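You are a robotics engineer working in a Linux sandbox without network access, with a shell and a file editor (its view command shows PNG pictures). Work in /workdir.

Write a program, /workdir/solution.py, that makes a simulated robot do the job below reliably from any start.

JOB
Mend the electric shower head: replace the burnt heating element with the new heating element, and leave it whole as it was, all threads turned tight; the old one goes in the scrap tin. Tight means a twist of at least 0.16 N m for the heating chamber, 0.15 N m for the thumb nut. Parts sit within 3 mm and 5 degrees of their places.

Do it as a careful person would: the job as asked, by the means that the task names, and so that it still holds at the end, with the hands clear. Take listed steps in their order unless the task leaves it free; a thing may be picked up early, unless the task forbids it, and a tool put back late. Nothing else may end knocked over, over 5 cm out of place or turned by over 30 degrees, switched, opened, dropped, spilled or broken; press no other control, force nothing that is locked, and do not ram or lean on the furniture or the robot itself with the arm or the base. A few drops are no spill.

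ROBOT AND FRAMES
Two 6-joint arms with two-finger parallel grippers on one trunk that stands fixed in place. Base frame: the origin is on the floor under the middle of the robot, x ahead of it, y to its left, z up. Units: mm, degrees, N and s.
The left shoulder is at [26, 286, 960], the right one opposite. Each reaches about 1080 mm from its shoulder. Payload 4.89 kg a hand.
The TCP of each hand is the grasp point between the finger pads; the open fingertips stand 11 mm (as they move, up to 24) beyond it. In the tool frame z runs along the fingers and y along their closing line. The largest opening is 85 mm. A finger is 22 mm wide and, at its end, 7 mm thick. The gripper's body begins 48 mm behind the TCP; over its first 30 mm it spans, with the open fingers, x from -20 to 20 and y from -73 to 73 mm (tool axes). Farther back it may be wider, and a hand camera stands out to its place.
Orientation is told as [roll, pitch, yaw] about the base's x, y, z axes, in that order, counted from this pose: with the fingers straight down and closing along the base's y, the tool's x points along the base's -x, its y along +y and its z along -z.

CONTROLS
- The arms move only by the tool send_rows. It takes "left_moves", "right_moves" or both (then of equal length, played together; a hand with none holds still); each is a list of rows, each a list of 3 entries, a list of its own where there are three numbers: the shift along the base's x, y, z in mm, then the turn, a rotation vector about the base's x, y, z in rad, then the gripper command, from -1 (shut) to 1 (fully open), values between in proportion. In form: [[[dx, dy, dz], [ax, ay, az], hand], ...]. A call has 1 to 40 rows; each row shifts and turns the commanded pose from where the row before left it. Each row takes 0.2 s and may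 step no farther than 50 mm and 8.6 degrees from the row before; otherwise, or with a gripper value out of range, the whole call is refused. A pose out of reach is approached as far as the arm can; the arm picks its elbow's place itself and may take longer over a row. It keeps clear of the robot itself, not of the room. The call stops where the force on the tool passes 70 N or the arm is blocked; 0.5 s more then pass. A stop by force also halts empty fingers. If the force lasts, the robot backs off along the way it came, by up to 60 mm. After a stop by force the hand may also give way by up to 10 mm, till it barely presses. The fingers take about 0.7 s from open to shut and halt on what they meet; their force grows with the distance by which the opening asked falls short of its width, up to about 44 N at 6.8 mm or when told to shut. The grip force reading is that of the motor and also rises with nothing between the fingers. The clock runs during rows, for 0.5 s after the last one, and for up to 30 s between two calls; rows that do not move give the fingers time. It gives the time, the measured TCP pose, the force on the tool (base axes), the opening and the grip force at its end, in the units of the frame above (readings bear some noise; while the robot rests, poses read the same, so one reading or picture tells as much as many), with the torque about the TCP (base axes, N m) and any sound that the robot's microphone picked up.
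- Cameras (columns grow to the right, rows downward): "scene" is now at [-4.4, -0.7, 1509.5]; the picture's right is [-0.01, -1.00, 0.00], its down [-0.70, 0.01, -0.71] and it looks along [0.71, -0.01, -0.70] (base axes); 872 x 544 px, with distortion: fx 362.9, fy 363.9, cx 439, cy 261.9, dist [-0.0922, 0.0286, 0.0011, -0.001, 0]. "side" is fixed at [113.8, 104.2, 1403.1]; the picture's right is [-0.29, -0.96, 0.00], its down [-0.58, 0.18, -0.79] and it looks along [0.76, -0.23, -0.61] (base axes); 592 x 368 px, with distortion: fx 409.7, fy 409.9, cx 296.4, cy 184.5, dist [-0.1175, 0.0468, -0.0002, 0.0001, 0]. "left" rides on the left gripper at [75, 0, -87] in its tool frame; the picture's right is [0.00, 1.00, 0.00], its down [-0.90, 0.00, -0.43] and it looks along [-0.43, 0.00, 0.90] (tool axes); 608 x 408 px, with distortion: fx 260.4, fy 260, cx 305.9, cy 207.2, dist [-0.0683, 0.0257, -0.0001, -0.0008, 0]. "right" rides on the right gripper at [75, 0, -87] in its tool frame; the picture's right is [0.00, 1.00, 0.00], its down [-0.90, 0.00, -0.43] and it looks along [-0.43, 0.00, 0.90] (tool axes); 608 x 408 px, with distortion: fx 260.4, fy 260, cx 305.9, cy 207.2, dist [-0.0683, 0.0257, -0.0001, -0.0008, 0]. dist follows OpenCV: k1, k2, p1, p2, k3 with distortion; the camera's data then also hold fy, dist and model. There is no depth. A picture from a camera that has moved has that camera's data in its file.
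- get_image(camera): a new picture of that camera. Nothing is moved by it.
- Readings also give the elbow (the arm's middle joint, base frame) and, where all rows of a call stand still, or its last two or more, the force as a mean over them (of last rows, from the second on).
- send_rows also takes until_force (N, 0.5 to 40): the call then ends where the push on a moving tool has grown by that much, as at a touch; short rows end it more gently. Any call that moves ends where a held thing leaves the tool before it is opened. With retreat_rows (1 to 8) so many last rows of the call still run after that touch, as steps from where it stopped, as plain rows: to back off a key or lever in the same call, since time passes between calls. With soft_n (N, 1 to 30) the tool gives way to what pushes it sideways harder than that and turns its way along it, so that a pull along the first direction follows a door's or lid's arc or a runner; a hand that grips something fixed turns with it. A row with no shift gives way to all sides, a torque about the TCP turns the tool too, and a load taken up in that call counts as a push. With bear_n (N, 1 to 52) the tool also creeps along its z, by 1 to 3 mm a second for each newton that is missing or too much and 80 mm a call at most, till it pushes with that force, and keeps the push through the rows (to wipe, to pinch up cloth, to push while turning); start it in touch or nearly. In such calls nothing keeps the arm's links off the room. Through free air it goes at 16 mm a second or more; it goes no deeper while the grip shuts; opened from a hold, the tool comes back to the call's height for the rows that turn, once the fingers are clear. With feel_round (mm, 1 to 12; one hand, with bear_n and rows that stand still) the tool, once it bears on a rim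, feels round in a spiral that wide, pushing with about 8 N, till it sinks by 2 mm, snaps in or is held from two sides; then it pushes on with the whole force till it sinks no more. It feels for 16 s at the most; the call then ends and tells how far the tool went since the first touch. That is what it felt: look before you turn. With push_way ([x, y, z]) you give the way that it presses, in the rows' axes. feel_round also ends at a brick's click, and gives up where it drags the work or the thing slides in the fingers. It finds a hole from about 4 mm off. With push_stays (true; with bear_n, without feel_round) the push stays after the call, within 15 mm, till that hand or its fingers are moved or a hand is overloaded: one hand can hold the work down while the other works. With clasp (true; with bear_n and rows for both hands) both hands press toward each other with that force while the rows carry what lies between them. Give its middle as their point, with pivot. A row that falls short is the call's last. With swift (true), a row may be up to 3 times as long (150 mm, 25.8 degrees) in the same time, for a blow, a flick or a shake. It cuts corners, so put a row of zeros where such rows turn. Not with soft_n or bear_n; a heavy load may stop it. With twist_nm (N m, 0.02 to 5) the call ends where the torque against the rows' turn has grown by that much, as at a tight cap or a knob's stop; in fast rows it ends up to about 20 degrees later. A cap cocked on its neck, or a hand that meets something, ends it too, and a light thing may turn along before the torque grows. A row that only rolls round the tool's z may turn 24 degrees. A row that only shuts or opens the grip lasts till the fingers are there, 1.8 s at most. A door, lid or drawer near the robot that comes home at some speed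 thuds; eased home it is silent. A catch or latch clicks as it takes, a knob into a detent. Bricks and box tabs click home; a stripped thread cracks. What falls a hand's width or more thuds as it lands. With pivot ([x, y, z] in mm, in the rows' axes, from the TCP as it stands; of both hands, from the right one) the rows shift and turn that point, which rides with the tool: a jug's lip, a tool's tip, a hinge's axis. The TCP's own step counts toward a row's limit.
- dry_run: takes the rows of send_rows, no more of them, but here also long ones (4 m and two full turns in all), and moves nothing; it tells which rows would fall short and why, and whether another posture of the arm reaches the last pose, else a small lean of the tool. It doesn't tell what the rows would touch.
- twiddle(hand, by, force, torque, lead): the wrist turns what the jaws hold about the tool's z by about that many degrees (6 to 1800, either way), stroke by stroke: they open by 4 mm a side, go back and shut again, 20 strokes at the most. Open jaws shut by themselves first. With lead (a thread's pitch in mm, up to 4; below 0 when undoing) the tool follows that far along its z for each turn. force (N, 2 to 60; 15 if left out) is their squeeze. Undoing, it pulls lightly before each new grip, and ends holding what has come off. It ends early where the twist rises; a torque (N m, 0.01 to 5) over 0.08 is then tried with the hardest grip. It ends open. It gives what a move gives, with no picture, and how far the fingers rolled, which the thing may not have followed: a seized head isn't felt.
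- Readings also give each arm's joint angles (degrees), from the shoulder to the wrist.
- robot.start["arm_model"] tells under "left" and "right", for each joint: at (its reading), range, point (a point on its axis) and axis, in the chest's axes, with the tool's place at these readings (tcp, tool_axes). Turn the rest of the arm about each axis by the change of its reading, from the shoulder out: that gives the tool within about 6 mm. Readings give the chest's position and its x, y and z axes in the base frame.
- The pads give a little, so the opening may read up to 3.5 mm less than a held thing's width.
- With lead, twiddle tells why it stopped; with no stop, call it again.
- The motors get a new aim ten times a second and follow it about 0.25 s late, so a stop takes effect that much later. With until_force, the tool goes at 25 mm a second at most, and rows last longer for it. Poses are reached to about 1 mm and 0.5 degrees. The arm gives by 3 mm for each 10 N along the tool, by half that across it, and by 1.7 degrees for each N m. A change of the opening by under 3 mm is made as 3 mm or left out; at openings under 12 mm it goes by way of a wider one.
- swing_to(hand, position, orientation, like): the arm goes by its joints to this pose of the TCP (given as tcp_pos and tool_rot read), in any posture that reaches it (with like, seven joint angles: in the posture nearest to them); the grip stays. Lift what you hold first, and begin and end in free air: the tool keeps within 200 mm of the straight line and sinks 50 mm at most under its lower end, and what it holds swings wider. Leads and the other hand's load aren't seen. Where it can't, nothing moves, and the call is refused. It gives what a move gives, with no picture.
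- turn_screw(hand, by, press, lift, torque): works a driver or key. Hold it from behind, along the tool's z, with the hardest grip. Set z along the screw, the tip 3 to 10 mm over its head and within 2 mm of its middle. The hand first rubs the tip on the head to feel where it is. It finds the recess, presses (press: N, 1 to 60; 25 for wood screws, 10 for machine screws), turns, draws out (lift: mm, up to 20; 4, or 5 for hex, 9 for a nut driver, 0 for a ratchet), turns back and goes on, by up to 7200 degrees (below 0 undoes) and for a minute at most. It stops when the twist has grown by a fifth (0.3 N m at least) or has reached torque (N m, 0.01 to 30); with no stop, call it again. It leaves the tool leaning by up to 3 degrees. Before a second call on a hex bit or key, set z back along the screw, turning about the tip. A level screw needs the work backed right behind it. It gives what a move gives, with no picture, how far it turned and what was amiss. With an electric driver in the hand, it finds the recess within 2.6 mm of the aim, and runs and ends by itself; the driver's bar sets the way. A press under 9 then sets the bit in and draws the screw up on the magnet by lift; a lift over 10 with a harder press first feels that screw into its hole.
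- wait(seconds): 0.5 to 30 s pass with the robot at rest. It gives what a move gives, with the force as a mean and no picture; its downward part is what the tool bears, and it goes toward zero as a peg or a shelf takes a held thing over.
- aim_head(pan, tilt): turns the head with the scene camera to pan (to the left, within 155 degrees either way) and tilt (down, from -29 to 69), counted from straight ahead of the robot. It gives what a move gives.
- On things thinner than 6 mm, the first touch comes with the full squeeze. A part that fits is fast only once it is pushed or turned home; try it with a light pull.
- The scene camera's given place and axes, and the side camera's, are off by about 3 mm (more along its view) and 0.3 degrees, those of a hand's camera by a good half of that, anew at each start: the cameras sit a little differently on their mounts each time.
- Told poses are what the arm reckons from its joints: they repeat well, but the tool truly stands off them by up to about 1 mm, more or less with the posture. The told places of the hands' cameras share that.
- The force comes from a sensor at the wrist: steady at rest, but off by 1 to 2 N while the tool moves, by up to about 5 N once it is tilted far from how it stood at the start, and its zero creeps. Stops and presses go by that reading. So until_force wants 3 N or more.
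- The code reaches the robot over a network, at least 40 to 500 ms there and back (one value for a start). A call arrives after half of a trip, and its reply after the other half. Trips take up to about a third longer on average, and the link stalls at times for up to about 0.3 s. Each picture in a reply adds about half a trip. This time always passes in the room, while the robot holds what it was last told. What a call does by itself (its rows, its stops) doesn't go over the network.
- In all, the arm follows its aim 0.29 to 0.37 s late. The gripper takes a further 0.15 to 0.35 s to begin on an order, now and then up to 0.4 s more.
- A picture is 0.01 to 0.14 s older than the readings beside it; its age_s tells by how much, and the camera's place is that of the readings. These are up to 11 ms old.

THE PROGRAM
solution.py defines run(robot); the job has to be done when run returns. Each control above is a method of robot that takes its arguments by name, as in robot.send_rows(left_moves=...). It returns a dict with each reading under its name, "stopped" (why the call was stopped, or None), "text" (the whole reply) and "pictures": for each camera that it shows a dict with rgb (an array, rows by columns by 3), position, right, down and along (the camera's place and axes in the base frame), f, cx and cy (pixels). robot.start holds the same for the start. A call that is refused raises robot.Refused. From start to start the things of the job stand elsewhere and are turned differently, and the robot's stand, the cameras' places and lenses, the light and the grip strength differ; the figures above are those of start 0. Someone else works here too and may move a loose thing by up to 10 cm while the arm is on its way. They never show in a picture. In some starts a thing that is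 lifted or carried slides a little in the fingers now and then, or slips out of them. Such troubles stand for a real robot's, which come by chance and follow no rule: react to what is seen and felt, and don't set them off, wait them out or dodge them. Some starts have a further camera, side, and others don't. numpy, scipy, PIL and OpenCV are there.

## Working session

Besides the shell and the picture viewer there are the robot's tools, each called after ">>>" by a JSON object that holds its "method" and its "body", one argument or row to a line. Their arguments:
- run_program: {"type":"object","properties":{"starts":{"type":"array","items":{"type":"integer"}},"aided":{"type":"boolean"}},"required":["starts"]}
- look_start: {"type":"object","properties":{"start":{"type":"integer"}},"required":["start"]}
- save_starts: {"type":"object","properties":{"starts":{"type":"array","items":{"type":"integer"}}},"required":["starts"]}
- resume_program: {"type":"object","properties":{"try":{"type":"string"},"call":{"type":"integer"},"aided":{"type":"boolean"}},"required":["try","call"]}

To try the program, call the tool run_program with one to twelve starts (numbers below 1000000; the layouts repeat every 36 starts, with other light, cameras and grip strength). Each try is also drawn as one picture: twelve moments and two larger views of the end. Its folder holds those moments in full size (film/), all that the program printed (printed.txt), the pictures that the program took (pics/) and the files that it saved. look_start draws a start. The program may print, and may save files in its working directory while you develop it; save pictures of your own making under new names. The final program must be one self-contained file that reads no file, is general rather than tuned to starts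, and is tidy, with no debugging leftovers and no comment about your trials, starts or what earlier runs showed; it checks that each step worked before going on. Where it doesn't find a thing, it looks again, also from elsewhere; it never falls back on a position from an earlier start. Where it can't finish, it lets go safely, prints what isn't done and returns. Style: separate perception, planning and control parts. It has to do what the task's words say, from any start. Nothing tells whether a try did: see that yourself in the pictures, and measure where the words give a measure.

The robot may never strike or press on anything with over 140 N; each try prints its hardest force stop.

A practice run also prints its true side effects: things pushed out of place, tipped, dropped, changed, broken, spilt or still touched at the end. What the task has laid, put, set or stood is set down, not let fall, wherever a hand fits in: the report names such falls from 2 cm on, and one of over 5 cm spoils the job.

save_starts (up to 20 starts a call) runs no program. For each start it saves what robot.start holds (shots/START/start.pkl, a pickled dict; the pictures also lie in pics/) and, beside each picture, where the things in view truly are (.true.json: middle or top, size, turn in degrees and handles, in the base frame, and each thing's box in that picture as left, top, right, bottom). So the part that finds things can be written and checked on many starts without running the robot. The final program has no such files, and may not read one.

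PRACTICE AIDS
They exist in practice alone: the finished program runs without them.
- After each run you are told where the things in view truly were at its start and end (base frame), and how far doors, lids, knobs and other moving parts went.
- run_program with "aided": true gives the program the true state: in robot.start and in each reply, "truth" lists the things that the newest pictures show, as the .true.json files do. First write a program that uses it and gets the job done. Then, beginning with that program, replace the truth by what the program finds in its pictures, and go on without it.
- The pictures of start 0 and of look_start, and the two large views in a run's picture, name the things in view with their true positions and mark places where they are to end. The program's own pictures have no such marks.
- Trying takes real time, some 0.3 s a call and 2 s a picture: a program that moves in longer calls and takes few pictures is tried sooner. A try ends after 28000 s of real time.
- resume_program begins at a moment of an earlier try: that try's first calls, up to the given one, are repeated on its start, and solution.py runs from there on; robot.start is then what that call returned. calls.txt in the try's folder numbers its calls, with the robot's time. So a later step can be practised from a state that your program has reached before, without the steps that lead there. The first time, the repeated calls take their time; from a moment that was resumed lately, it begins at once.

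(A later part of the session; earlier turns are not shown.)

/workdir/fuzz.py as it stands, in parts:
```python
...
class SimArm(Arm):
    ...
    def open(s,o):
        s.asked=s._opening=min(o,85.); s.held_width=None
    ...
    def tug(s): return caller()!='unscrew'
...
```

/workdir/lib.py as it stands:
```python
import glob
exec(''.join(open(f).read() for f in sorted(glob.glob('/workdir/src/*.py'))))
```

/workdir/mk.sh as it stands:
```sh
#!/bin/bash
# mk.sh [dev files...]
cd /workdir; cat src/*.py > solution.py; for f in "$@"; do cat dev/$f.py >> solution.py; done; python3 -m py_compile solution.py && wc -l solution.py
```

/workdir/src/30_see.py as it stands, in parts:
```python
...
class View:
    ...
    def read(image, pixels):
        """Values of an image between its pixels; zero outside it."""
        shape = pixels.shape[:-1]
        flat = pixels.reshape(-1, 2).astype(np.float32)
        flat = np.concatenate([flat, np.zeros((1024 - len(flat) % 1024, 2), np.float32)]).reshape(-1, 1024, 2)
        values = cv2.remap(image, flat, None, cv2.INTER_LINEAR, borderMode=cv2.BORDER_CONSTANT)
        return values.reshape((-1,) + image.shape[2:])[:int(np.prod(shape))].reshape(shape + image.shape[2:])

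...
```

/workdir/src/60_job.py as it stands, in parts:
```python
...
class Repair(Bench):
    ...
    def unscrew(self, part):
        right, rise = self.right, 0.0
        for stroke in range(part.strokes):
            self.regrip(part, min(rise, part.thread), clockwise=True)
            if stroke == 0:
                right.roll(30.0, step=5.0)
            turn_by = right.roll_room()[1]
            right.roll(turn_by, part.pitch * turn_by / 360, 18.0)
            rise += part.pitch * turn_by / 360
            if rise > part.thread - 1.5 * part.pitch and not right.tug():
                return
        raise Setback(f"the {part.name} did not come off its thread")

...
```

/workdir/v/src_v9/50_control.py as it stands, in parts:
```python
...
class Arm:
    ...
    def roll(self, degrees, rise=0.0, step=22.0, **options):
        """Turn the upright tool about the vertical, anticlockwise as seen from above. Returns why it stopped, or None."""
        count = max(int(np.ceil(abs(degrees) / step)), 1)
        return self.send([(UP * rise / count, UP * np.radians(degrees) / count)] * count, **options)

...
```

```bash
cd /workdir && cat src/45_plan.py src/50_control.py
```

```text
def gaps_to_posts(centres, radii, posts):
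    """For each pose, the least gap between its balls and some upright cylinders, or AMPLE if it is wider."""
    gaps, spans = np.full(len(centres), AMPLE), radii[:, None] + AMPLE
    lows, highs = centres.min(0, initial=np.inf) - spans, centres.max(0, initial=-np.inf) + spans
    for ball, radius, low, high in zip(centres.swapaxes(0, 1), radii, lows, highs):
        near = posts[np.all((posts[:, :2] + posts[:, 2:3] > low[:2]) & (posts[:, :2] - posts[:, 2:3] < high[:2]), 1) & (posts[:, 3] > low[2])]
        if len(near):
            aside, above = cdist(ball[:, :2], near[:, :2]) - near[:, 2], ball[:, 2:] - near[:, 3]
            gap = np.where((aside > 0) & (above > 0), np.sqrt(aside ** 2 + above ** 2), np.maximum(aside, above))
            gaps = np.minimum(gaps, gap.min(1) - radius)
    return gaps


def gaps_to_balls(centres, radii, other_centres, other_radii):
    gaps = cdist(centres.reshape(-1, 3), other_centres.reshape(-1, 3)).reshape(*centres.shape[:2], -1)
    return (gaps - radii[:, None] - other_radii).min((1, 2))


def unpacked(poses):
    return np.array([pose.position for pose in poses]), np.array([pose.axes for pose in poses])


def way_up(grasp, pose, yaw):
    """The tool's poses, with some yaw, as it lifts a part from a pose."""
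    return [grasp.around(pose.raised(lift), yaw) for lift in LIFTS]


def stand_off(hold, share=1.0):
    """A pose on the left hand's line of approach to the pipe. At its far end, the hand is higher than the head."""
    return hold.advanced(-90 * share).raised(60 * share)


class Planner:
    """Chooses poses and ways that an arm reaches, and that keep it clear of the things and of the other arm."""
    ARM_GAP = 8.0       # wanted between the two arms on top of what is wanted between an arm and a thing

    def __init__(self, layout, arms):
        self.layout, self.left, self.right = layout, arms["left"], arms["right"]
        self.tried_places = []

    def outward(self, xy):
        """The way from the right shoulder to a place."""
        return bearing(xy - self.right.model.shoulder[:2])

    def in_reach(self, xy, height):
        """Whether the upright right hand gets so high over a place."""
        return bool(self.right.model.reaches(at(xy, TABLE_Z + height), tool_axes(self.outward(xy)))[0])

    def within_reach(self, xy, height):
        """The nearest place to another over which the upright right hand gets so high."""
        return self.right.model.drawn_in(Pose.upright(xy, TABLE_Z + height, self.outward(xy))).position[:2]

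    def gaps(self, arm, poses, opening, grasp=None, but=(), spare=AT_EASE):
        """The room round the arm, and round what it holds, in each pose; far below zero if out of reach."""
        positions, axes = unpacked(poses)
        gaps = np.full(len(poses), -999.0)
        good = arm.model.reaches(positions, axes, spare)
        if good.any():
            centres, radii = arm.model.balls(positions[good], axes[good], opening, grasp)
            other = self.left if arm is self.right else self.right
            gaps[good] = np.min([gaps_to_posts(centres, radii, self.layout.obstacles(but)),
                                 gaps_to_balls(centres, radii, *other.balls()) - self.ARM_GAP,
                                 (centres[..., 2] - radii)[:, radii >= LINK_RADIUS].min(1) - TABLE_Z], 0)
        return gaps

    def ways(self, arm, goal, grasp):
        """Ways to a pose, as their corners, the lowest first. A long way leads over all that can be shifted."""
        start = arm.pose
        if distance(start.position, goal.position) < 25:
            yield [goal]
        over_all = TABLE_Z + self.layout.tallest + HEADROOM + (grasp.foot[2] if grasp else finger_reach(0))
        for z in np.arange(over_all, TABLE_Z + 380, 20.0):
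            up, over = start.at_least(z), goal.at_least(z)
            for between in ([], [Pose(up.position, goal.axes)], [Pose(over.position, start.axes)]):
                yield [arm.model.drawn_in(corner) for corner in (up, *between, over)] + [goal]

    def route(self, arm, goal, grasp=None, wanted=14.0):
        """Corners of a way through free air to a pose, or None."""
        start = arm.pose
        at_start, at_goal = self.gaps(arm, [start, goal], arm.opening, grasp, spare=IN_PASSING)
        for least in (wanted, wanted / 3) if at_goal > 0 else ():
            for corners in self.ways(arm, goal, grasp):
                poses = [pose for a, b in zip([start] + corners, corners) for pose in arm.model.glide(a, b, 12.0)]
                from_ends = cdist([pose.position for pose in poses], [start.position, goal.position])
                needed = np.minimum((0.1 * from_ends + (max(at_start, -30), at_goal)).min(1) - 1, least)
                if np.all(self.gaps(arm, poses, arm.opening, grasp, spare=IN_PASSING) >= needed):
                    return corners
        return None

    def best_yaw(self, poses_at, opening, grasp=None, but=(), yaws=None, prefer=None):
        """The right hand's yaw whose poses, as poses_at(yaw) gives them, leave room, near a preferred one; and that room."""
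        prefer = self.right.pose.yaw if prefer is None else prefer
        yaws = prefer + np.arange(-180.0, 180.0, 15.0) if yaws is None else np.asarray(yaws, float)
        poses = [pose for yaw in yaws for pose in poses_at(yaw)]
        gaps = self.gaps(self.right, poses, opening, grasp, but).reshape(len(yaws), -1).min(1)
        best = np.argmax(np.minimum(gaps, 16.0) - np.abs(wrap(yaws - prefer)) / 45.0)
        return float(yaws[best]), float(gaps[best])

    def way_to_take(self, part, spot, prefer):
        """The grasp and the yaw to take a part with, and the room that they leave. Upright fingers are preferred."""
        pose = self.layout.pose_of(part)
        if spot.tilt == LYING:
            leans = (RING_LEAN, 90.0, -90.0, 60.0, 120.0, -120.0) if part in RINGS else (60.0, -60.0, 78.0, -78.0)
            options = [(lean, [pose.yaw + 180 * (lean < 0)]) for lean in leans]
        elif spot.tilt == UPSIDE_DOWN:
            options = [(-150.0, None)]
        elif spot.base:
            options = [(0.0, [spot.yaw, spot.yaw + 180])]
        else:
            options = [(lean, None) for lean in (0.0, 15.0, 25.0, 35.0)]

        def poses_at(grasp, yaw):
            taking, *lifting = way_up(grasp, pose, yaw)
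            return [taking, *(map(self.right.model.drawn_in, lifting) if spot.tilt == LYING else lifting)]

        found = []
        for lean, yaws in options:
            grasp = Grasp.planned(part, lean)
            yaw, room = self.best_yaw(partial(poses_at, grasp), self.right.opening, but=(part,), yaws=yaws, prefer=prefer)
            found.append((min(room, 16.0) - 14.0 * bool(lean) - 10.0 * grasp.lays, grasp, yaw, room))
        return max(found, key=lambda entry: entry[0])[1:]

    def can_lift(self, part, spot):
        """Whether the left arm is out of a part's way up from a spot."""
        centres, radii = self.left.balls()
        return gaps_to_posts(centres[None], radii, np.array([[*spot.xy, part.radius, TABLE_Z + CARRY_HEIGHT + part.height]]))[0] > 10

    def turned_back(self, xy):
        """The yaw from which the upright right hand has most room to turn clockwise over a place."""
        pose = Pose.upright(xy, TABLE_Z + STUD_TOP, self.outward(xy))
        return pose.yaw + self.right.model.wrist_angle(pose) + WRIST_RANGE

    def lookout(self, xy, side, grasp):
        """A pose from which the right hand's camera sees a place from above and from some side, or None."""
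        yaw = self.outward(xy) + side
        poses = [Pose.upright(xy - back * heading(yaw), TABLE_Z + height, yaw)
                 for back in (30, 90, 150, 210) for height in (220, 280)]
        gaps = self.gaps(self.right, poses, self.right.opening, grasp)
        return next((pose for pose, gap in zip(poses, gaps) if gap > 20), None)

    def waiting_pose(self, grasp):
        """A pose of the right hand over the head."""
        xy, z = self.layout.head.xy, TABLE_Z + CARRY_HEIGHT + (grasp.foot[2] if grasp else finger_reach(0))
        yaw, _ = self.best_yaw(lambda yaw: [Pose.upright(xy, z, yaw)], self.right.opening, grasp)
        return Pose.upright(xy, z, yaw)

    def work_poses(self):
        """Poses of the right hand that span its work at the head."""
        grasp = Grasp.planned(CHAMBER)
        return [grasp.over(self.layout.head.xy, CHAMBER.seat + lift, yaw) for lift in (0, 50, 100) for yaw in range(0, 360, 20)]

    def hold_poses(self, right_poses):
        """Poses in which the left hand takes the pipe and leaves room for some poses of the right hand, the best first."""
        head, model = self.layout.head, self.left.model
        pipe, across, grip = at(heading(head.yaw), 0), at(heading(head.yaw + 90), 0), head.point(PIPE_GRIP, 0, PIPE_HEIGHT)
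        options = list(product(range(-12, 66, 4), range(-48, 49, 8), (0, 180)))
        poses = [Pose.upright(grip, grip[2] + 13.0, head.yaw + flip).turned(across, lean, grip).turned(pipe, roll, grip)
                 for lean, roll, flip in options]
        ways = [stand_off(pose, share) for share in (0, 0.15, 0.3, 0.5, 1) for pose in poses]
        good = np.flatnonzero(model.reaches(*unpacked(ways), AT_EASE * (1, 1, 1, 1, 1, 4)).reshape(5, -1).all(0))
        balls, radii = model.balls(*unpacked(ways), PIPE_OPENING)
        balls, posts = balls.reshape(5, len(poses), -1, 3)[:, good], self.layout.obstacles(but=("pipe",))
        right_balls, right_radii = self.right.model.balls(*unpacked(right_poses), CHAMBER.width + 16)
        to_things = np.min([gaps_to_posts(stage, radii, posts) for stage in balls], 0)
        to_table = (balls[..., 2] - radii).min((0, 2)) - TABLE_Z
        found = []
        for index in np.flatnonzero((to_things > 4) & (to_table > 1)):
            to_right = gaps_to_balls(balls[::2, index], radii, right_balls, np.tile(right_radii, len(right_poses))).min()
            lean, roll, _ = options[good[index]]
            if to_right > 8:
                room = min(to_things[index], 18) + min(to_table[index], 8) + min(to_right, 26)
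                found.append((room - abs(roll) / 5 - abs(lean - 50) / 10, poses[good[index]]))
        return [pose for _, pose in sorted(found, key=lambda pair: -pair[0])]

    def can_work(self):
        """Whether both hands can do their share where the head is."""
        return self.in_reach(self.layout.head.xy, CARRY_HEIGHT + FACE.hang) and bool(self.hold_poses(self.work_poses()))

    def work_spot(self, hold, wanted):
        """A spot near a wanted place to which the left hand can slide the head from a hold, and where both hands can work."""
        layout, there = self.layout, copy(self)
        others, changes = layout.obstacles(but=("head",)), product(grid((0, 0), 90, 90, 15).reshape(-1, 2), (0, -12, 12, -24, 24))
        for shift, turn_by in sorted(changes, key=lambda change: np.linalg.norm(change[0]) + 1.5 * abs(change[1])):
            spot = Spot(wanted + shift, layout.head.yaw + turn_by)
            there.layout, end = replace(layout, head=spot), layout.head.carries(hold, spot)
            outline = spot.pose.point([(0, 0, 0), (-60, 0, 0), (PIPE_GRIP, 0, 0)])
            if (gaps_to_posts(outline[None], np.array([BODY_RADIUS, 16, 24]), others)[0] > 8 and layout.table.room_at(spot.xy)[0] > 60
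                    and there.gaps(self.left, [stand_off(end, share) for share in (0, 0.3, 1)], PIPE_OPENING, but=("pipe",)).min() > 3
                    and there.can_work()):
                return spot
        raise Failure("there is no place at which both hands reach the shower head")

    def can_leave(self, rest):
        """Whether the right arm is out of the left one's way from the pipe to its rest."""
        left, away = self.left, stand_off(self.left.aim)
        way = left.model.glide(left.aim, away, 20.0) + left.model.glide(away, rest, 40.0)
        centres, radii = left.model.balls(*unpacked(way), PIPE_OPENING)
        return np.nanmin(gaps_to_balls(centres, radii, *self.right.balls())) > 20

    def way_to_pipe(self, right_poses):
        """The best pose to hold the pipe in, and the left hand's way to its stand-off."""
        for pose in self.hold_poses(right_poses):
            corners = self.route(self.left, stand_off(pose), wanted=35.0)
            if corners:
                return pose, corners
        raise Failure("the left hand cannot reach the shower head's pipe")

    def resting_place(self, grasp):
        """A free place near the head, not tried before and off the way to its pipe, with the yaw to set a part down in."""
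        part, head = grasp.part, self.layout.head
        places = grid(head.xy, 324, 324, 12).reshape(-1, 2)
        kept_free = [(*xy, 10) for xy in self.tried_places + [head.point(along, 0, 0)[:2] for along in (120, 150, 180)]]
        posts = np.concatenate([self.layout.obstacles()[:, :3], kept_free])
        room = np.minimum((cdist(places, posts[:, :2]) - posts[:, 2]).min(1), self.layout.table.room_at(places) - 15)
        reach = np.linalg.norm(places - self.right.model.shoulder[:2], axis=1)
        cost = np.linalg.norm(places - head.xy, axis=1) + np.maximum(reach - 820, 0)

        def poses_at(xy, yaw):
            pose = part.pose_on(grasp.spot(xy, yaw))
            again = way_up(Grasp.planned(part, RING_LEAN), pose, pose.yaw + 180) if grasp.lays else []
            return way_up(grasp, pose, yaw) + again

        for margin, wanted in ((42, 15), (30, 10), (18, 6)):
            free = np.flatnonzero(room > part.radius + margin)
            for xy in places[free[np.argsort(cost[free])]][:250]:
                if self.in_reach(xy, CARRY_HEIGHT + part.hang + 1):
                    yaw, gap = self.best_yaw(partial(poses_at, xy), part.width + 26, grasp)
                    if gap > wanted:
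                        self.tried_places.append(xy)
                        return xy, yaw
        raise Failure(f"there is no free place for the {part.name}")

    def tin_pose(self, grasp):
        """A pose that lays the held element, leaning far over, on the tin's floor."""
        tin, found = self.layout.tin, []
        for lean, way, flip in product(range(20, 56, 5), range(-90, 91, 15), (0, 180)):
            outward = self.outward(tin.xy) + way
            foot = at(tin.xy + 18 * heading(outward), TABLE_Z + TIN_FLOOR + 6)
            pose = grasp.around(Pose(foot, turn(UP, outward) @ turn(LEFTWARD, -lean)), outward + flip)
            gap = self.gaps(self.right, [pose, pose.raised(35), pose.raised(70)], grasp.part.width + 14, grasp).min()
            found.append((min(gap, 14.0) * 2 - abs(lean - 40) / 2 - abs(way) / 15 - flip / 90, gap, pose))
        _, gap, pose = max(found, key=lambda entry: entry[0])
        if gap < 1:
            raise Blocked("the scrap tin is out of reach")
        return pose


# ======================================================================================
# Control
# ======================================================================================

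class Arm:
    """Moves one arm and its fingers, and gives its readings."""
    GIVE = 0.3      # mm for each N along the tool
    SLACK = 1.3     # how far the measured pose may be from the commanded one in free air

    def __init__(self, rig, hand):
        self.rig, self.hand = rig, hand
        self.model = Kinematics(rig.readings, hand)
        self.aim, self.asked = self.pose, self.opening
        self.held_width = None
        self.idle_lift = self.idle_twist = 0.0

    def _reading(self, name):
        return self.rig.readings[f"{self.hand}_{name}"]

    @property
    def pose(self):
        return Pose(np.array(self._reading("tcp_pos"), float), tool_axes(*self._reading("tool_rot")[::-1]))

    @property
    def opening(self):
        return float(self._reading("gripper_width"))

    @property
    def lift(self):
        """The upward force on the tool."""
        return self._reading("wrist_force")[2] - self.idle_lift

    @property
    def twist(self):
        """The torque on the tool about the vertical."""
        return self._reading("ft_torque")[2] - self.idle_twist

    def tare(self):
        """Take the force and torque in free air as zero."""
        self.rest()
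        self.idle_lift, self.idle_twist = self._reading("wrist_force")[2], self._reading("ft_torque")[2]

    def balls(self):
        centres, radii = self.model.balls(self.pose.position, self.pose.axes, self.opening)
        return centres[0], radii

    def send(self, steps, still=0, **options):
        """Run steps of (shift, rotation vector), then rest for some rows. Returns why it stopped, or None."""
        fingers = float(np.clip(self.asked / 42.5 - 1, -1, 1))
        steps = list(steps) + [(np.zeros(3), np.zeros(3))] * still
        for first in range(0, len(steps), 40):
            batch = steps[first:first + 40]
            rows = [[shift.tolist(), rotation.tolist(), fingers] for shift, rotation in batch]
            reply = self.rig.call("send_rows", **{f"{self.hand}_moves": rows}, **options)
            stopped = reply["stopped"] or next((name for name in reply if "out of reach" in name), None)
            self._note(batch, stopped, options)
            if self.held_width and not self._holds(self.held_width):
                self.held_width = None
                raise Setback(f"what the {self.hand} hand held has slipped out")
            if stopped:
                return stopped
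        return None

    def _note(self, steps, stopped, options):
        """Keep track of the commanded pose, which the measured one follows only roughly."""
        start, seen = self.aim, self.pose
        for shift, rotation in steps:
            self.aim = Pose(self.aim.position + shift, Rotation.from_rotvec(rotation).as_matrix() @ self.aim.axes)
        line = self.aim.position - start.position
        if stopped and "row's line" in stopped and line.any():
            self.aim = start.shifted(line * ((seen.position - start.position) @ line) / (line @ line))
        elif stopped or not self.held_width and np.linalg.norm(seen.position - self.aim.position) > self.SLACK:
            self.aim = seen
        elif "bear_n" in options:
            self.aim = self.aim.raised(seen.position[2] - self.GIVE * options["bear_n"] - self.aim.position[2])

    def follow(self, poses, **options):
        steps = [(b.position - a.position, Rotation.from_matrix(b.axes @ a.axes.T).as_rotvec())
                 for a, b in zip([self.aim] + poses, poses)]
        return self.send(steps, **options)

    def move(self, corners, step=45.0):
        """Go through free air along straight lines, pausing at each corner."""
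        poses, here = [], self.aim
        for corner in corners:
            if np.linalg.norm(corner.position - here.position) + 100 * np.abs(corner.axes - here.axes).max() > 0.3:
                poses += ([here] if poses else []) + self.model.glide(here, corner, step)
                here = corner
        stopped = self.follow(poses)
        if not stopped and np.linalg.norm(self.pose.position - here.position) > self.SLACK:
            self.aim = self.pose
            stopped = self.follow(self.model.glide(self.aim, here, step))
        if stopped:
            raise Blocked(f"the {self.hand} hand was stopped on its way")

    def feel(self, goal, force, step=5.0):
        """Go slowly toward a pose, and tell whether something was touched on the way."""
        return bool(self.follow(self.model.glide(self.aim, goal, step), until_force=force))

    def nudge(self, height, step=1.5, still=2):
        """Raise (or lower) the commanded pose, whatever load the tool bears."""
        count = max(int(np.ceil(abs(height) / step)), 1)
        self.send([(UP * height / count, np.zeros(3))] * count, still)

    def ease(self):
        """Rise or sink till the tool hardly pushes or pulls."""
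        for _ in range(5):
            if abs(self.lift) > 2.0:
                self.nudge(1.4 * self.GIVE * self.lift, 3.0, 3)

    def untwist(self):
        """Turn till the tool hardly twists."""
        self.rest()
        for _ in range(8):
            if abs(self.twist) > 0.06:
                self.roll(1.5 * np.sign(self.twist), still=3)

    def tug(self):
        """Pull lightly at what the fingers hold, and tell whether it is fast."""
        start = self.pose.position[2]
        for _ in range(8):
            self.nudge(1.5, still=3)
            if self.lift < -3.5:
                self.ease()
                return True
            if self.pose.position[2] > start + 3.5:
                break
        return False

    def roll(self, degrees, rise=0.0, step=22.0, **options):
        """Turn the upright tool about the vertical, anticlockwise as seen from above. Returns why it stopped, or None."""
        count = max(int(np.ceil(abs(degrees) / step)), 1)
        return self.send([(UP * rise / count, UP * np.radians(degrees) / count)] * count, **options)

    def roll_room(self):
        """How far the upright tool can still turn clockwise (below zero) and anticlockwise."""
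        wrist = self.model.wrist_angle(self.pose)
        return wrist - WRIST_RANGE, wrist + WRIST_RANGE

    def rest(self):
        """Stand still for a moment, so that the force readings are steady."""
        self.send([], still=3)

    def open(self, opening):
        self.asked, self.held_width = min(opening, 85.0), None
        if abs(self.opening - self.asked) > 2:
            self.send([], still=2)

    def grip(self, width, squeeze=0.0):
        """Shut the fingers, and tell whether they hold something of that width."""
        self.asked = squeeze
        self.send([], still=2)
        self.held_width = width if self._holds(width) else None
        return bool(self.held_width)

    def _holds(self, width):
        return max(width - 4.5, self.asked + 1.2) < self.opening < width + 2.5


class Rig:
    """The robot, with its latest readings, its arms and its cameras."""

    def __init__(self, robot):
        self.robot, self.readings = robot, dict(robot.start)
        self.arms = {hand: Arm(self, hand) for hand in ("left", "right")}
        self.mount = np.zeros(6)
        self.heard = ""

    def call(self, control, **arguments):
        reply = getattr(self.robot, control)(**arguments)
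        self.readings.update(reply)
        self.heard += str(reply.get("heard") or "")
        return reply

    def view(self, camera, picture):
        arms = {hand: (arm.pose, arm.opening, *arm.balls()) for hand, arm in self.arms.items()}
        view = View(picture, arms, camera if camera in arms else None)
        return view.correct(self.mount) if camera == "right" else view

    def first_views(self):
        return [self.view(camera, picture) for camera, picture in self.robot.start["pictures"].items()]

    def look(self, camera):
        return self.view(camera, self.call("get_image", camera=camera)["pictures"][camera])

    def face(self, xy):
        """Turn the scene camera toward a place on the table."""
        sight = at(xy, TABLE_Z) - self.robot.start["pictures"]["scene"]["position"]
        self.call("aim_head", pan=bearing(sight), tilt=min(bearing((np.hypot(*sight[:2]), -sight[2])), 65.0))
```

```bash
cd /workdir && cp -r src v/src_v10 && cat /tmp/ed1.py | head -30; python3 - <<'EOF'
import re
f='src/60_job.py'
s=open(f).read()
a='''            if stroke == 0:
                right.roll(30.0, step=5.0)
'''
b='''            if stroke == 0:
                if self.attempt and not right.tug():    # it has fallen back, and only rests on its thread
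                    return
                right.roll(30.0, step=5.0)
'''
assert s.count(a)==1
open(f,'w').write(s.replace(a,b))
EOF
cat fz.sh; cat dev/log.py; cat sm.sh; ls runs | tail -20
```

```text
import re
def sub(f,a,b,n=1):
    s=open(f).read(); assert s.count(a)>=1,(f,a); assert n!=1 or s.count(a)==1,(f,a,s.count(a)); open(f,'w').write(s.replace(a,b))
def between(f,a,b,new):
    s=open(f).read(); i=s.index(a); j=s.index(b,i); open(f,'w').write(s[:i]+new+s[j:])
#!/bin/bash
# fz.sh from to jitter trouble [name]
cd /workdir; export OMP_NUM_THREADS=1 OPENBLAS_NUM_THREADS=1; m=$(( ($1+$2)/2 )); n=${5:-f}
python3 fuzz.py $1 $m $3 $4 > /tmp/${n}a.txt 2>&1 & python3 fuzz.py $m $2 $3 $4 > /tmp/${n}b.txt 2>&1; wait
cat /tmp/${n}a.txt /tmp/${n}b.txt > /tmp/$n.txt; cut -c1-4 /tmp/$n.txt | sort | uniq -c | tr '\n' ' '; echo; grep -v '^ok' /tmp/$n.txt | sed -E 's/Not done[^@]*//; s/Setback: //g; s/the (right|left) hand/\1/g; s#/g/#/#g; s#/g\b##g' | cut -c1-${W:-300}

# ---------------- dev: logging and data set ----------------
import pickle, sys, traceback, time
_n=[0]
_out=open('log.txt','w',buffering=1); _print=print
def log(*a): _print(*a,file=_out)
def print(*a):
    _print('[%d]'%_calls[0],*a); log('SAY',*a)
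    if str(a[0]).startswith('Stopped'): log(traceback.format_exc())
_init=Bench.__init__; _job=[]
def _keep(self,robot): _job.append(self); _init(self,robot)
Bench.__init__=_keep
def _where():
    f=sys._getframe(2); names=[]; part=''
    while f:
        s=f.f_locals.get('self')
        if type(s).__name__=='Repair' and f.f_code.co_name not in('run','go','<lambda>','persist','bring','look','pose_over','views_of'):
            names.append(f.f_code.co_name)
        p=f.f_locals.get('part')
        if isinstance(p,Part): part=p.name.split()[-1 if 'element' not in p.name else 0]+':'
        f=f.f_back
    return part+'/'.join(names[::-1])
_call=Rig.call; _last_truth={}; _calls=[0]
def _logged(self,control,**a):
    r=_call(self,control,**a); _calls[0]+=1
    h='left' if 'left_moves' in a else 'right'
    if control=='send_rows':
        rows=a[h+'_moves']; d=np.sum([x[0] for x in rows],0); w=np.degrees(np.sum([x[1] for x in rows],0))
        o=' '.join('%s=%s'%(k[:4],v) for k,v in a.items() if 'moves' not in k)
        st=r['stopped'] or ''
        st='TOUCH' if 'changed by as much' in st else 'TWIST' if 'torque grew' in st else st and 'STOP '+st[:230]
        s='%3d %.0f %s %s n%d %s %s g%.0f %s > p%s y%.0f F%s T%.2f w%.1f %s %s'%(_calls[0],r['time'],_where(),h[0].upper(),len(rows),'d%s'%d.round(1).tolist() if np.abs(d).max()>.05 else '','w%s'%w.round().astype(int).tolist() if np.abs(w).max()>.5 else '',(rows[-1][2]+1)*42.5,o,r[h+'_tcp_pos'],r[h+'_tool_rot'][2],r[h+'_wrist_force'],r[h+'_ft_torque'][2],r[h+'_gripper_width'],'HEARD '+str(r['heard']) if r.get('heard') else '',st)
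        log(' '.join(s.replace(', ',',').split()))
        odd=[k for k in r if not k.startswith(('time','left_','right_','chest','head','text','stopped','pictures','truth','heard','right joints','left joints'))]
        if odd: log('      ODD',{k:r[k] for k in odd})
    return r
Rig.call=_logged
_view=Rig.view; _truth={}
def _saved(self,camera,picture):
    v=_view(self,camera,picture); truth=self.readings.get('truth') or []
    v.truth={t['name']:t for t in truth}; _n[0]+=1; _truth.update(v.truth)
    job=_job[-1]
    L=job.layout; where=_where()
    rec=dict(camera=camera,where=where,pic={**picture,'rgb':cv2.imencode('.png',picture['rgb'])[1]},truth=v.truth,mount=self.mount,
        arms={h:(a.pose.position,a.pose.axes,a.opening,*a.balls()) for h,a in self.arms.items()},
        fitted=[p.name for p in L.fitted],laid={p.name:s.xy for p,s in L.laid.items()},held=job.grasp and job.grasp.part.name,foot=job.grasp and job.grasp.foot,
        head=L.head and (L.head.xy,L.head.yaw),block=L.block and (L.block.xy,L.block.yaw),tin=L.tin and (L.tin.xy,L.tin.yaw),hold=bool(job.left.held_width))
    pickle.dump(rec,open('d%03d.pkl'%_n[0],'wb'))
    line=''
    for name,t in v.truth.items():
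        c=np.array(t.get('centre',t.get('top')),float); old=_last_truth.get(name)
        if job.grasp and name==job.grasp.part.name:
            p=self.arms['right'].pose; line+=' | HELD foot %s tilt %s spin %s'%(((c-p.position)@p.axes+[0,0,job.grasp.part.height/2]).round(1).tolist(),t.get('tilt'),round(wrap(t.get('yaw',0)-p.yaw)))
        elif old is not None and (np.abs(old[0]-c)[:2 if 'tin' in name else 3].max()>1.5 or abs((old[1] or 0)-(t.get('tilt') or 0))>2):
            line+=' | NOW %s %s tilt %s yaw %s'%(name,c.tolist(),t.get('tilt'),t.get('yaw'))
        _last_truth[name]=(c,t.get('tilt'))
    log(('%3d PIC d%03d %s %s%s'%(_calls[0],_n[0],camera,where,line)).replace(', ',','))
    return v
Rig.view=_saved
def _fmt(x):
    if isinstance(x,Spot):
        best=min(_truth.values(),key=lambda t:distance(t.get('centre',t.get('top')),x.xy),default=None)
        return 'Spot(%.1f,%.1f,%.1f%s)'%(*x.xy,x.yaw,' tilt%d'%x.tilt*bool(x.tilt))+(' true %s %s %s'%(best['name'],best.get('centre',best.get('top'))[:2],best.get('yaw')) if best else '')
    if isinstance(x,Grasp): return 'foot%s'%x.foot.round(1).tolist()
    if isinstance(x,tuple): return ' '.join(_fmt(y) for y in x)
    if isinstance(x,np.ndarray): return str(x.round(4).tolist())
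    return '%.1f'%x if isinstance(x,float) else str(x)
_depth=[0]
def _spy(name):
    f=globals()[name]
    def g(*a,**k):
        t=time.process_time(); _depth[0]+=1
        try: r=f(*a,**k)
        finally: _depth[0]-=1
        if not _depth[0]: log(('    = %s %s (%.1fs)'%(name,_fmt(r),time.process_time()-t)).replace(', ',','))
        return r
    globals()[name]=g
for _name in ('find_near','find_part','find_within','find_head','calibrate','find_held','find_seated','lies_in_tin'): _spy(_name)
_route=Planner.route; _nr=[0]
def _route2(self,arm,goal,grasp=None,wanted=14.0):
    r=_route(self,arm,goal,grasp,wanted)
    if r is None and _nr[0]<12:
        _nr[0]+=1; L=self.layout
        pickle.dump(dict(hand=arm.hand,goal=(goal.position,goal.axes),wanted=wanted,obst=L.obstacles(),tallest=L.tallest,
            grasp=grasp and (grasp.part.name,grasp.foot,grasp.lean),arms={a.hand:(a.pose.position,a.pose.axes,a.opening) for a in (self.left,self.right)}),open('noway%02d.pkl'%_nr[0],'wb'))
        log('    NOWAY %d'%_nr[0],arm.hand,_where(),goal.position.round(),self.gaps(arm,[arm.pose,goal],arm.opening,grasp).round(1))
    return r
Planner.route=_route2
#!/bin/bash
# sm.sh RUN: one summary per try
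cd /workdir; for r in runs/$1_start*; do echo "== ${r#runs/} $(tail -1 $r/calls.txt|cut -d' ' -f1,2) seated: $(grep '= find_seated' $r/log.txt | awk '{print $3}' | tr '\n' ' ')tin: $(grep '= lies_in' $r/log.txt | awk '{print substr($3,1,1)}' | tr -d '\n') None: $(grep -o '= find_[a-z]* None' $r/log.txt | cut -c8-11 | tr '\n' ',') wind $(grep -c wind_in $r/log.txt) pecks $(grep 'lower_into_place R' $r/log.txt | grep -c 'unti=4') $(grep 'tighten R' $r/log.txt | awk '{for(i=1;i<=NF;i++) if($i ~ /^T-?[0-9]/) t=$i; split($3,a,":"); last[a[1]]=t; n[a[1]]++} END{for(k in last) printf "%s %s n%d; ",k,last[k],n[k]}') $(grep -o 'HEARD.*' $r/log.txt | cut -c7-30 | tr -d ' '| tr '\n' ',') $(grep -c SAY $r/log.txt)say $(grep -c STOP $r/log.txt)stop"; done
030_start523
030_start524
030_start525
030_start526
030_start527
030_start528
031_start461
032_start461
033_start441
033_start444
033_start470
033_start471
033_start472
033_start473
033_start474
033_start475
033_start476
033_start477
033_start478
033_start479
```

```bash
cd /workdir && cat dev/fake.py; cat dev/fake_plan.txt; wc -l fuzz.py
```

```text
# ---------------- dev: troubles made on purpose ----------------
import os
_start=int(os.getcwd().rsplit('start',1)[-1]) if 'start' in os.getcwd() else 0
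_FAKE=eval(open('/workdir/dev/fake_plan.txt').read()).get(_start,())
log('FAKE',_start,_FAKE)
_release=Bench.release_head; _done=set()
def _push(self):
    if 'head' in _FAKE and 'head' not in _done and self.left.held_width and OLD in self.layout.in_tin:
        _done.add('head'); d=_FAKE['head']; way=heading(self.planner.outward(self.layout.head.xy)+d[1])*d[0]
        self.left.follow(self.left.model.glide(self.left.aim,self.left.aim.shifted(at(way,0)),5.0))
    _release(self)
Bench.release_head=_push
_lay=Repair.lay_aside
def _lay2(self,part):
    _lay(self,part); key='far '+part.name
    if key in _FAKE and key not in _done:
        _done.add(key); L=self.layout; spot=L.laid[part]; g=Grasp.planned(part,25.0); self.release_head()
        posts=L.obstacles(but=(part,)); sh=self.right.model.shoulder
        c=[xy for xy in grid(spot.xy,260,260,8).reshape(-1,2) if _FAKE[key]<distance(xy,sh)<_FAKE[key]+25 and (np.linalg.norm(posts[:,:2]-xy,axis=1)-posts[:,2]).min()>part.radius+25 and L.table.room_at(xy)[0]>part.radius+20]
        self.right.open(part.width+24)
        for xy in sorted(c,key=lambda xy:distance(xy,spot.xy))[:200:5]:
            y0,g0=self.planner.best_yaw(lambda yaw:[g.over(spot.xy,h,yaw) for h in(0,50,136)],part.width+24,but=(part,))
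            y1,g1=self.planner.best_yaw(lambda yaw:[g.over(xy,h,yaw) for h in(0,50,136)],part.width+24,but=(part,))
            if min(g0,g1)>8: break
        else: return log('no far place')
        self.go(g.over(spot.xy,95,y0)); self.close_on(g,spot.pose); L.take(part); self.rise(16+part.hang,6.0)
        self.go(self.grasp.over(xy,20,y1)); self.right.feel(self.grasp.over(xy,-9,y1),3.5,2.5); self.let_go(part.height+10); L.laid[part]=spot
        log('FAKE moved',part.name,spot.xy,xy)
Repair.lay_aside=_lay2
if 'short' in _FAKE:
    _in=Planner.in_reach
    Planner.in_reach=lambda self,xy,h:_in(self,xy+_FAKE['short']*heading(self.outward(xy)),h)
_go=Bench.go
def _go2(self,goal):
    w=_where(); key=self.grasp and 'slip '+self.grasp.part.name
    if key in _FAKE and key not in _done and _FAKE[key][0] in w and distance(goal.position,self.right.aim.position)>40:
        _done.add(key); right=self.right; poses=[]; here=right.aim
        for c in self.planner.route(right,goal,self.grasp): poses+=right.model.glide(here,c,32.0); here=c
        far=[distance(p.position,right.aim.position)/distance(goal.position,right.aim.position) for p in poses]
        k=next(i for i,f in enumerate(far) if f>=_FAKE[key][1])
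        if k: right.follow(poses[:k])
        right.held_width=None; right.asked=self.grasp.part.width+10; right.follow(poses[k:k+3]); right.grip(0)
        right.held_width=None
        raise Setback('FAKE slip')
    _go(self,goal)
Bench.go=_go2
def _toppling(name):
    f=getattr(Repair,name)
    def g(self,part):
        key='topple '+part.name
        if key in _FAKE and key not in _done and _FAKE[key][0]==name:
            _done.add(key); right=self.right; self.release_head(); real=self.grasp
            self.grasp=Grasp.planned(FACE); spot=Spot(*self.planner.resting_place(self.grasp)); self.grasp=real; self.planner.tried_places.pop()
            tilt=45 if part is CHAMBER else 25
            for way in _FAKE[key][1]+np.array([0,30,-30,60,-60,90,-90,120,-120,180]):
                way=way+self.planner.outward(spot.xy); rot=turn(UP,way)@turn(LEFTWARD,tilt)
                foot=at(spot.xy-25*heading(way),TABLE_Z+(20 if part is CHAMBER else 6))
                ok=[p for p in (real.around(Pose(foot,rot),way+f) for f in (0,180)) if self.planner.gaps(right,[p,p.advanced(-70)],part.width+30).min()>5 and self.planner.route(right,p,real)]
                if ok: break
            self.go(ok[0]); right.open(85); self.grasp=None; right.move([right.aim.advanced(-70)])
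            raise Setback('FAKE topple')
        f(self,part)
    setattr(Repair,name,g)
for _name in ('lay_aside','put_on','scrap','plug_in'): _toppling(_name)
def _dropping(name):
    f=getattr(Repair,name)
    def g(self,part):
        key='drop '+part.name
        if key in _FAKE and key not in _done and _FAKE[key][0]==name:
            _done.add(key); right=self.right; _,off,way=_FAKE[key]
            if name!='lay_aside': self.over_head(part)
            p=self.grasp.over(self.layout.head.xy+off*heading(way),self.layout.head_top+16,right.aim.yaw); right.move([p])
            right.held_width=None; right.asked=part.width+10; right.follow([p.raised(5),p.raised(10),p.raised(15)]); right.grip(0); right.held_width=None
            raise Setback('FAKE drop')
        f(self,part)
    setattr(Repair,name,g)
for _name in ('lay_aside','put_on','scrap','plug_in'): _dropping(_name)
_lower=Repair.lower_into_place
def _lower2(self,*a):
    key='askew '+self.grasp.part.name
    if key in _FAKE and key not in _done:
        _done.add(key); self.grasp.foot=self.grasp.foot+_FAKE[key]
    _lower(self,*a)
Repair.lower_into_place=_lower2
_lay3=Repair.lay_aside
def _lay4(self,part):
    lays=self.grasp.lays; _lay3(self,part); key='flip '+part.name
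    if key in _FAKE and key not in _done:
        _done.add(key); self.layout.laid[part].tilt=180
    elif lays and _FAKE.get(key)=='lose' and 'lose'+key not in _done:
        _done.add('lose'+key); self.layout.take(part); raise Setback('FAKE lost')
Repair.lay_aside=_lay4
{441: {'drop thumb nut': ('lay_aside', 0, 0), 'drop seal ring': ('put_on', 0, 0)},
 444: {'drop spray face': ('lay_aside', 0, 0), 'drop sieve disc': ('lay_aside', 0, 0)},
 470: {'drop thumb nut': ('lay_aside', 58, 20), 'drop seal ring': ('lay_aside', 56, 200)},
 471: {'drop thumb nut': ('put_on', 50, 100), 'drop seal ring': ('put_on', 52, 280)},
 472: {'drop sieve disc': ('lay_aside', 25, 60), 'drop spray face': ('put_on', 30, 0)},
 473: {'drop sieve disc': ('put_on', 45, 200), 'drop spray face': ('lay_aside', 55, 90)},
 474: {'drop heating chamber': ('lay_aside', 20, 0), 'drop sieve disc': ('put_on', 70, 0)},
 475: {'drop heating chamber': ('put_on', 50, 270), 'drop spray face': ('put_on', 80, 270)},
 476: {'drop burnt heating element': ('scrap', 30, 270)},
 477: {'drop new heating element': ('plug_in', 30, 90)},
 478: {'drop new heating element': ('plug_in', 55, 20), 'drop burnt heating element': ('scrap', 55, 270)},
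 479: {'drop heating chamber': ('lay_aside', 70, 300), 'drop sieve disc': ('lay_aside', 12, 100)}}
178 fuzz.py
```

```bash
cd /workdir && ./mk.sh log && (nohup ./fz.sh 0 100 25 0 f0 > /tmp/fz0.out 2>&1 &)
```

```text
2197 solution.py
```

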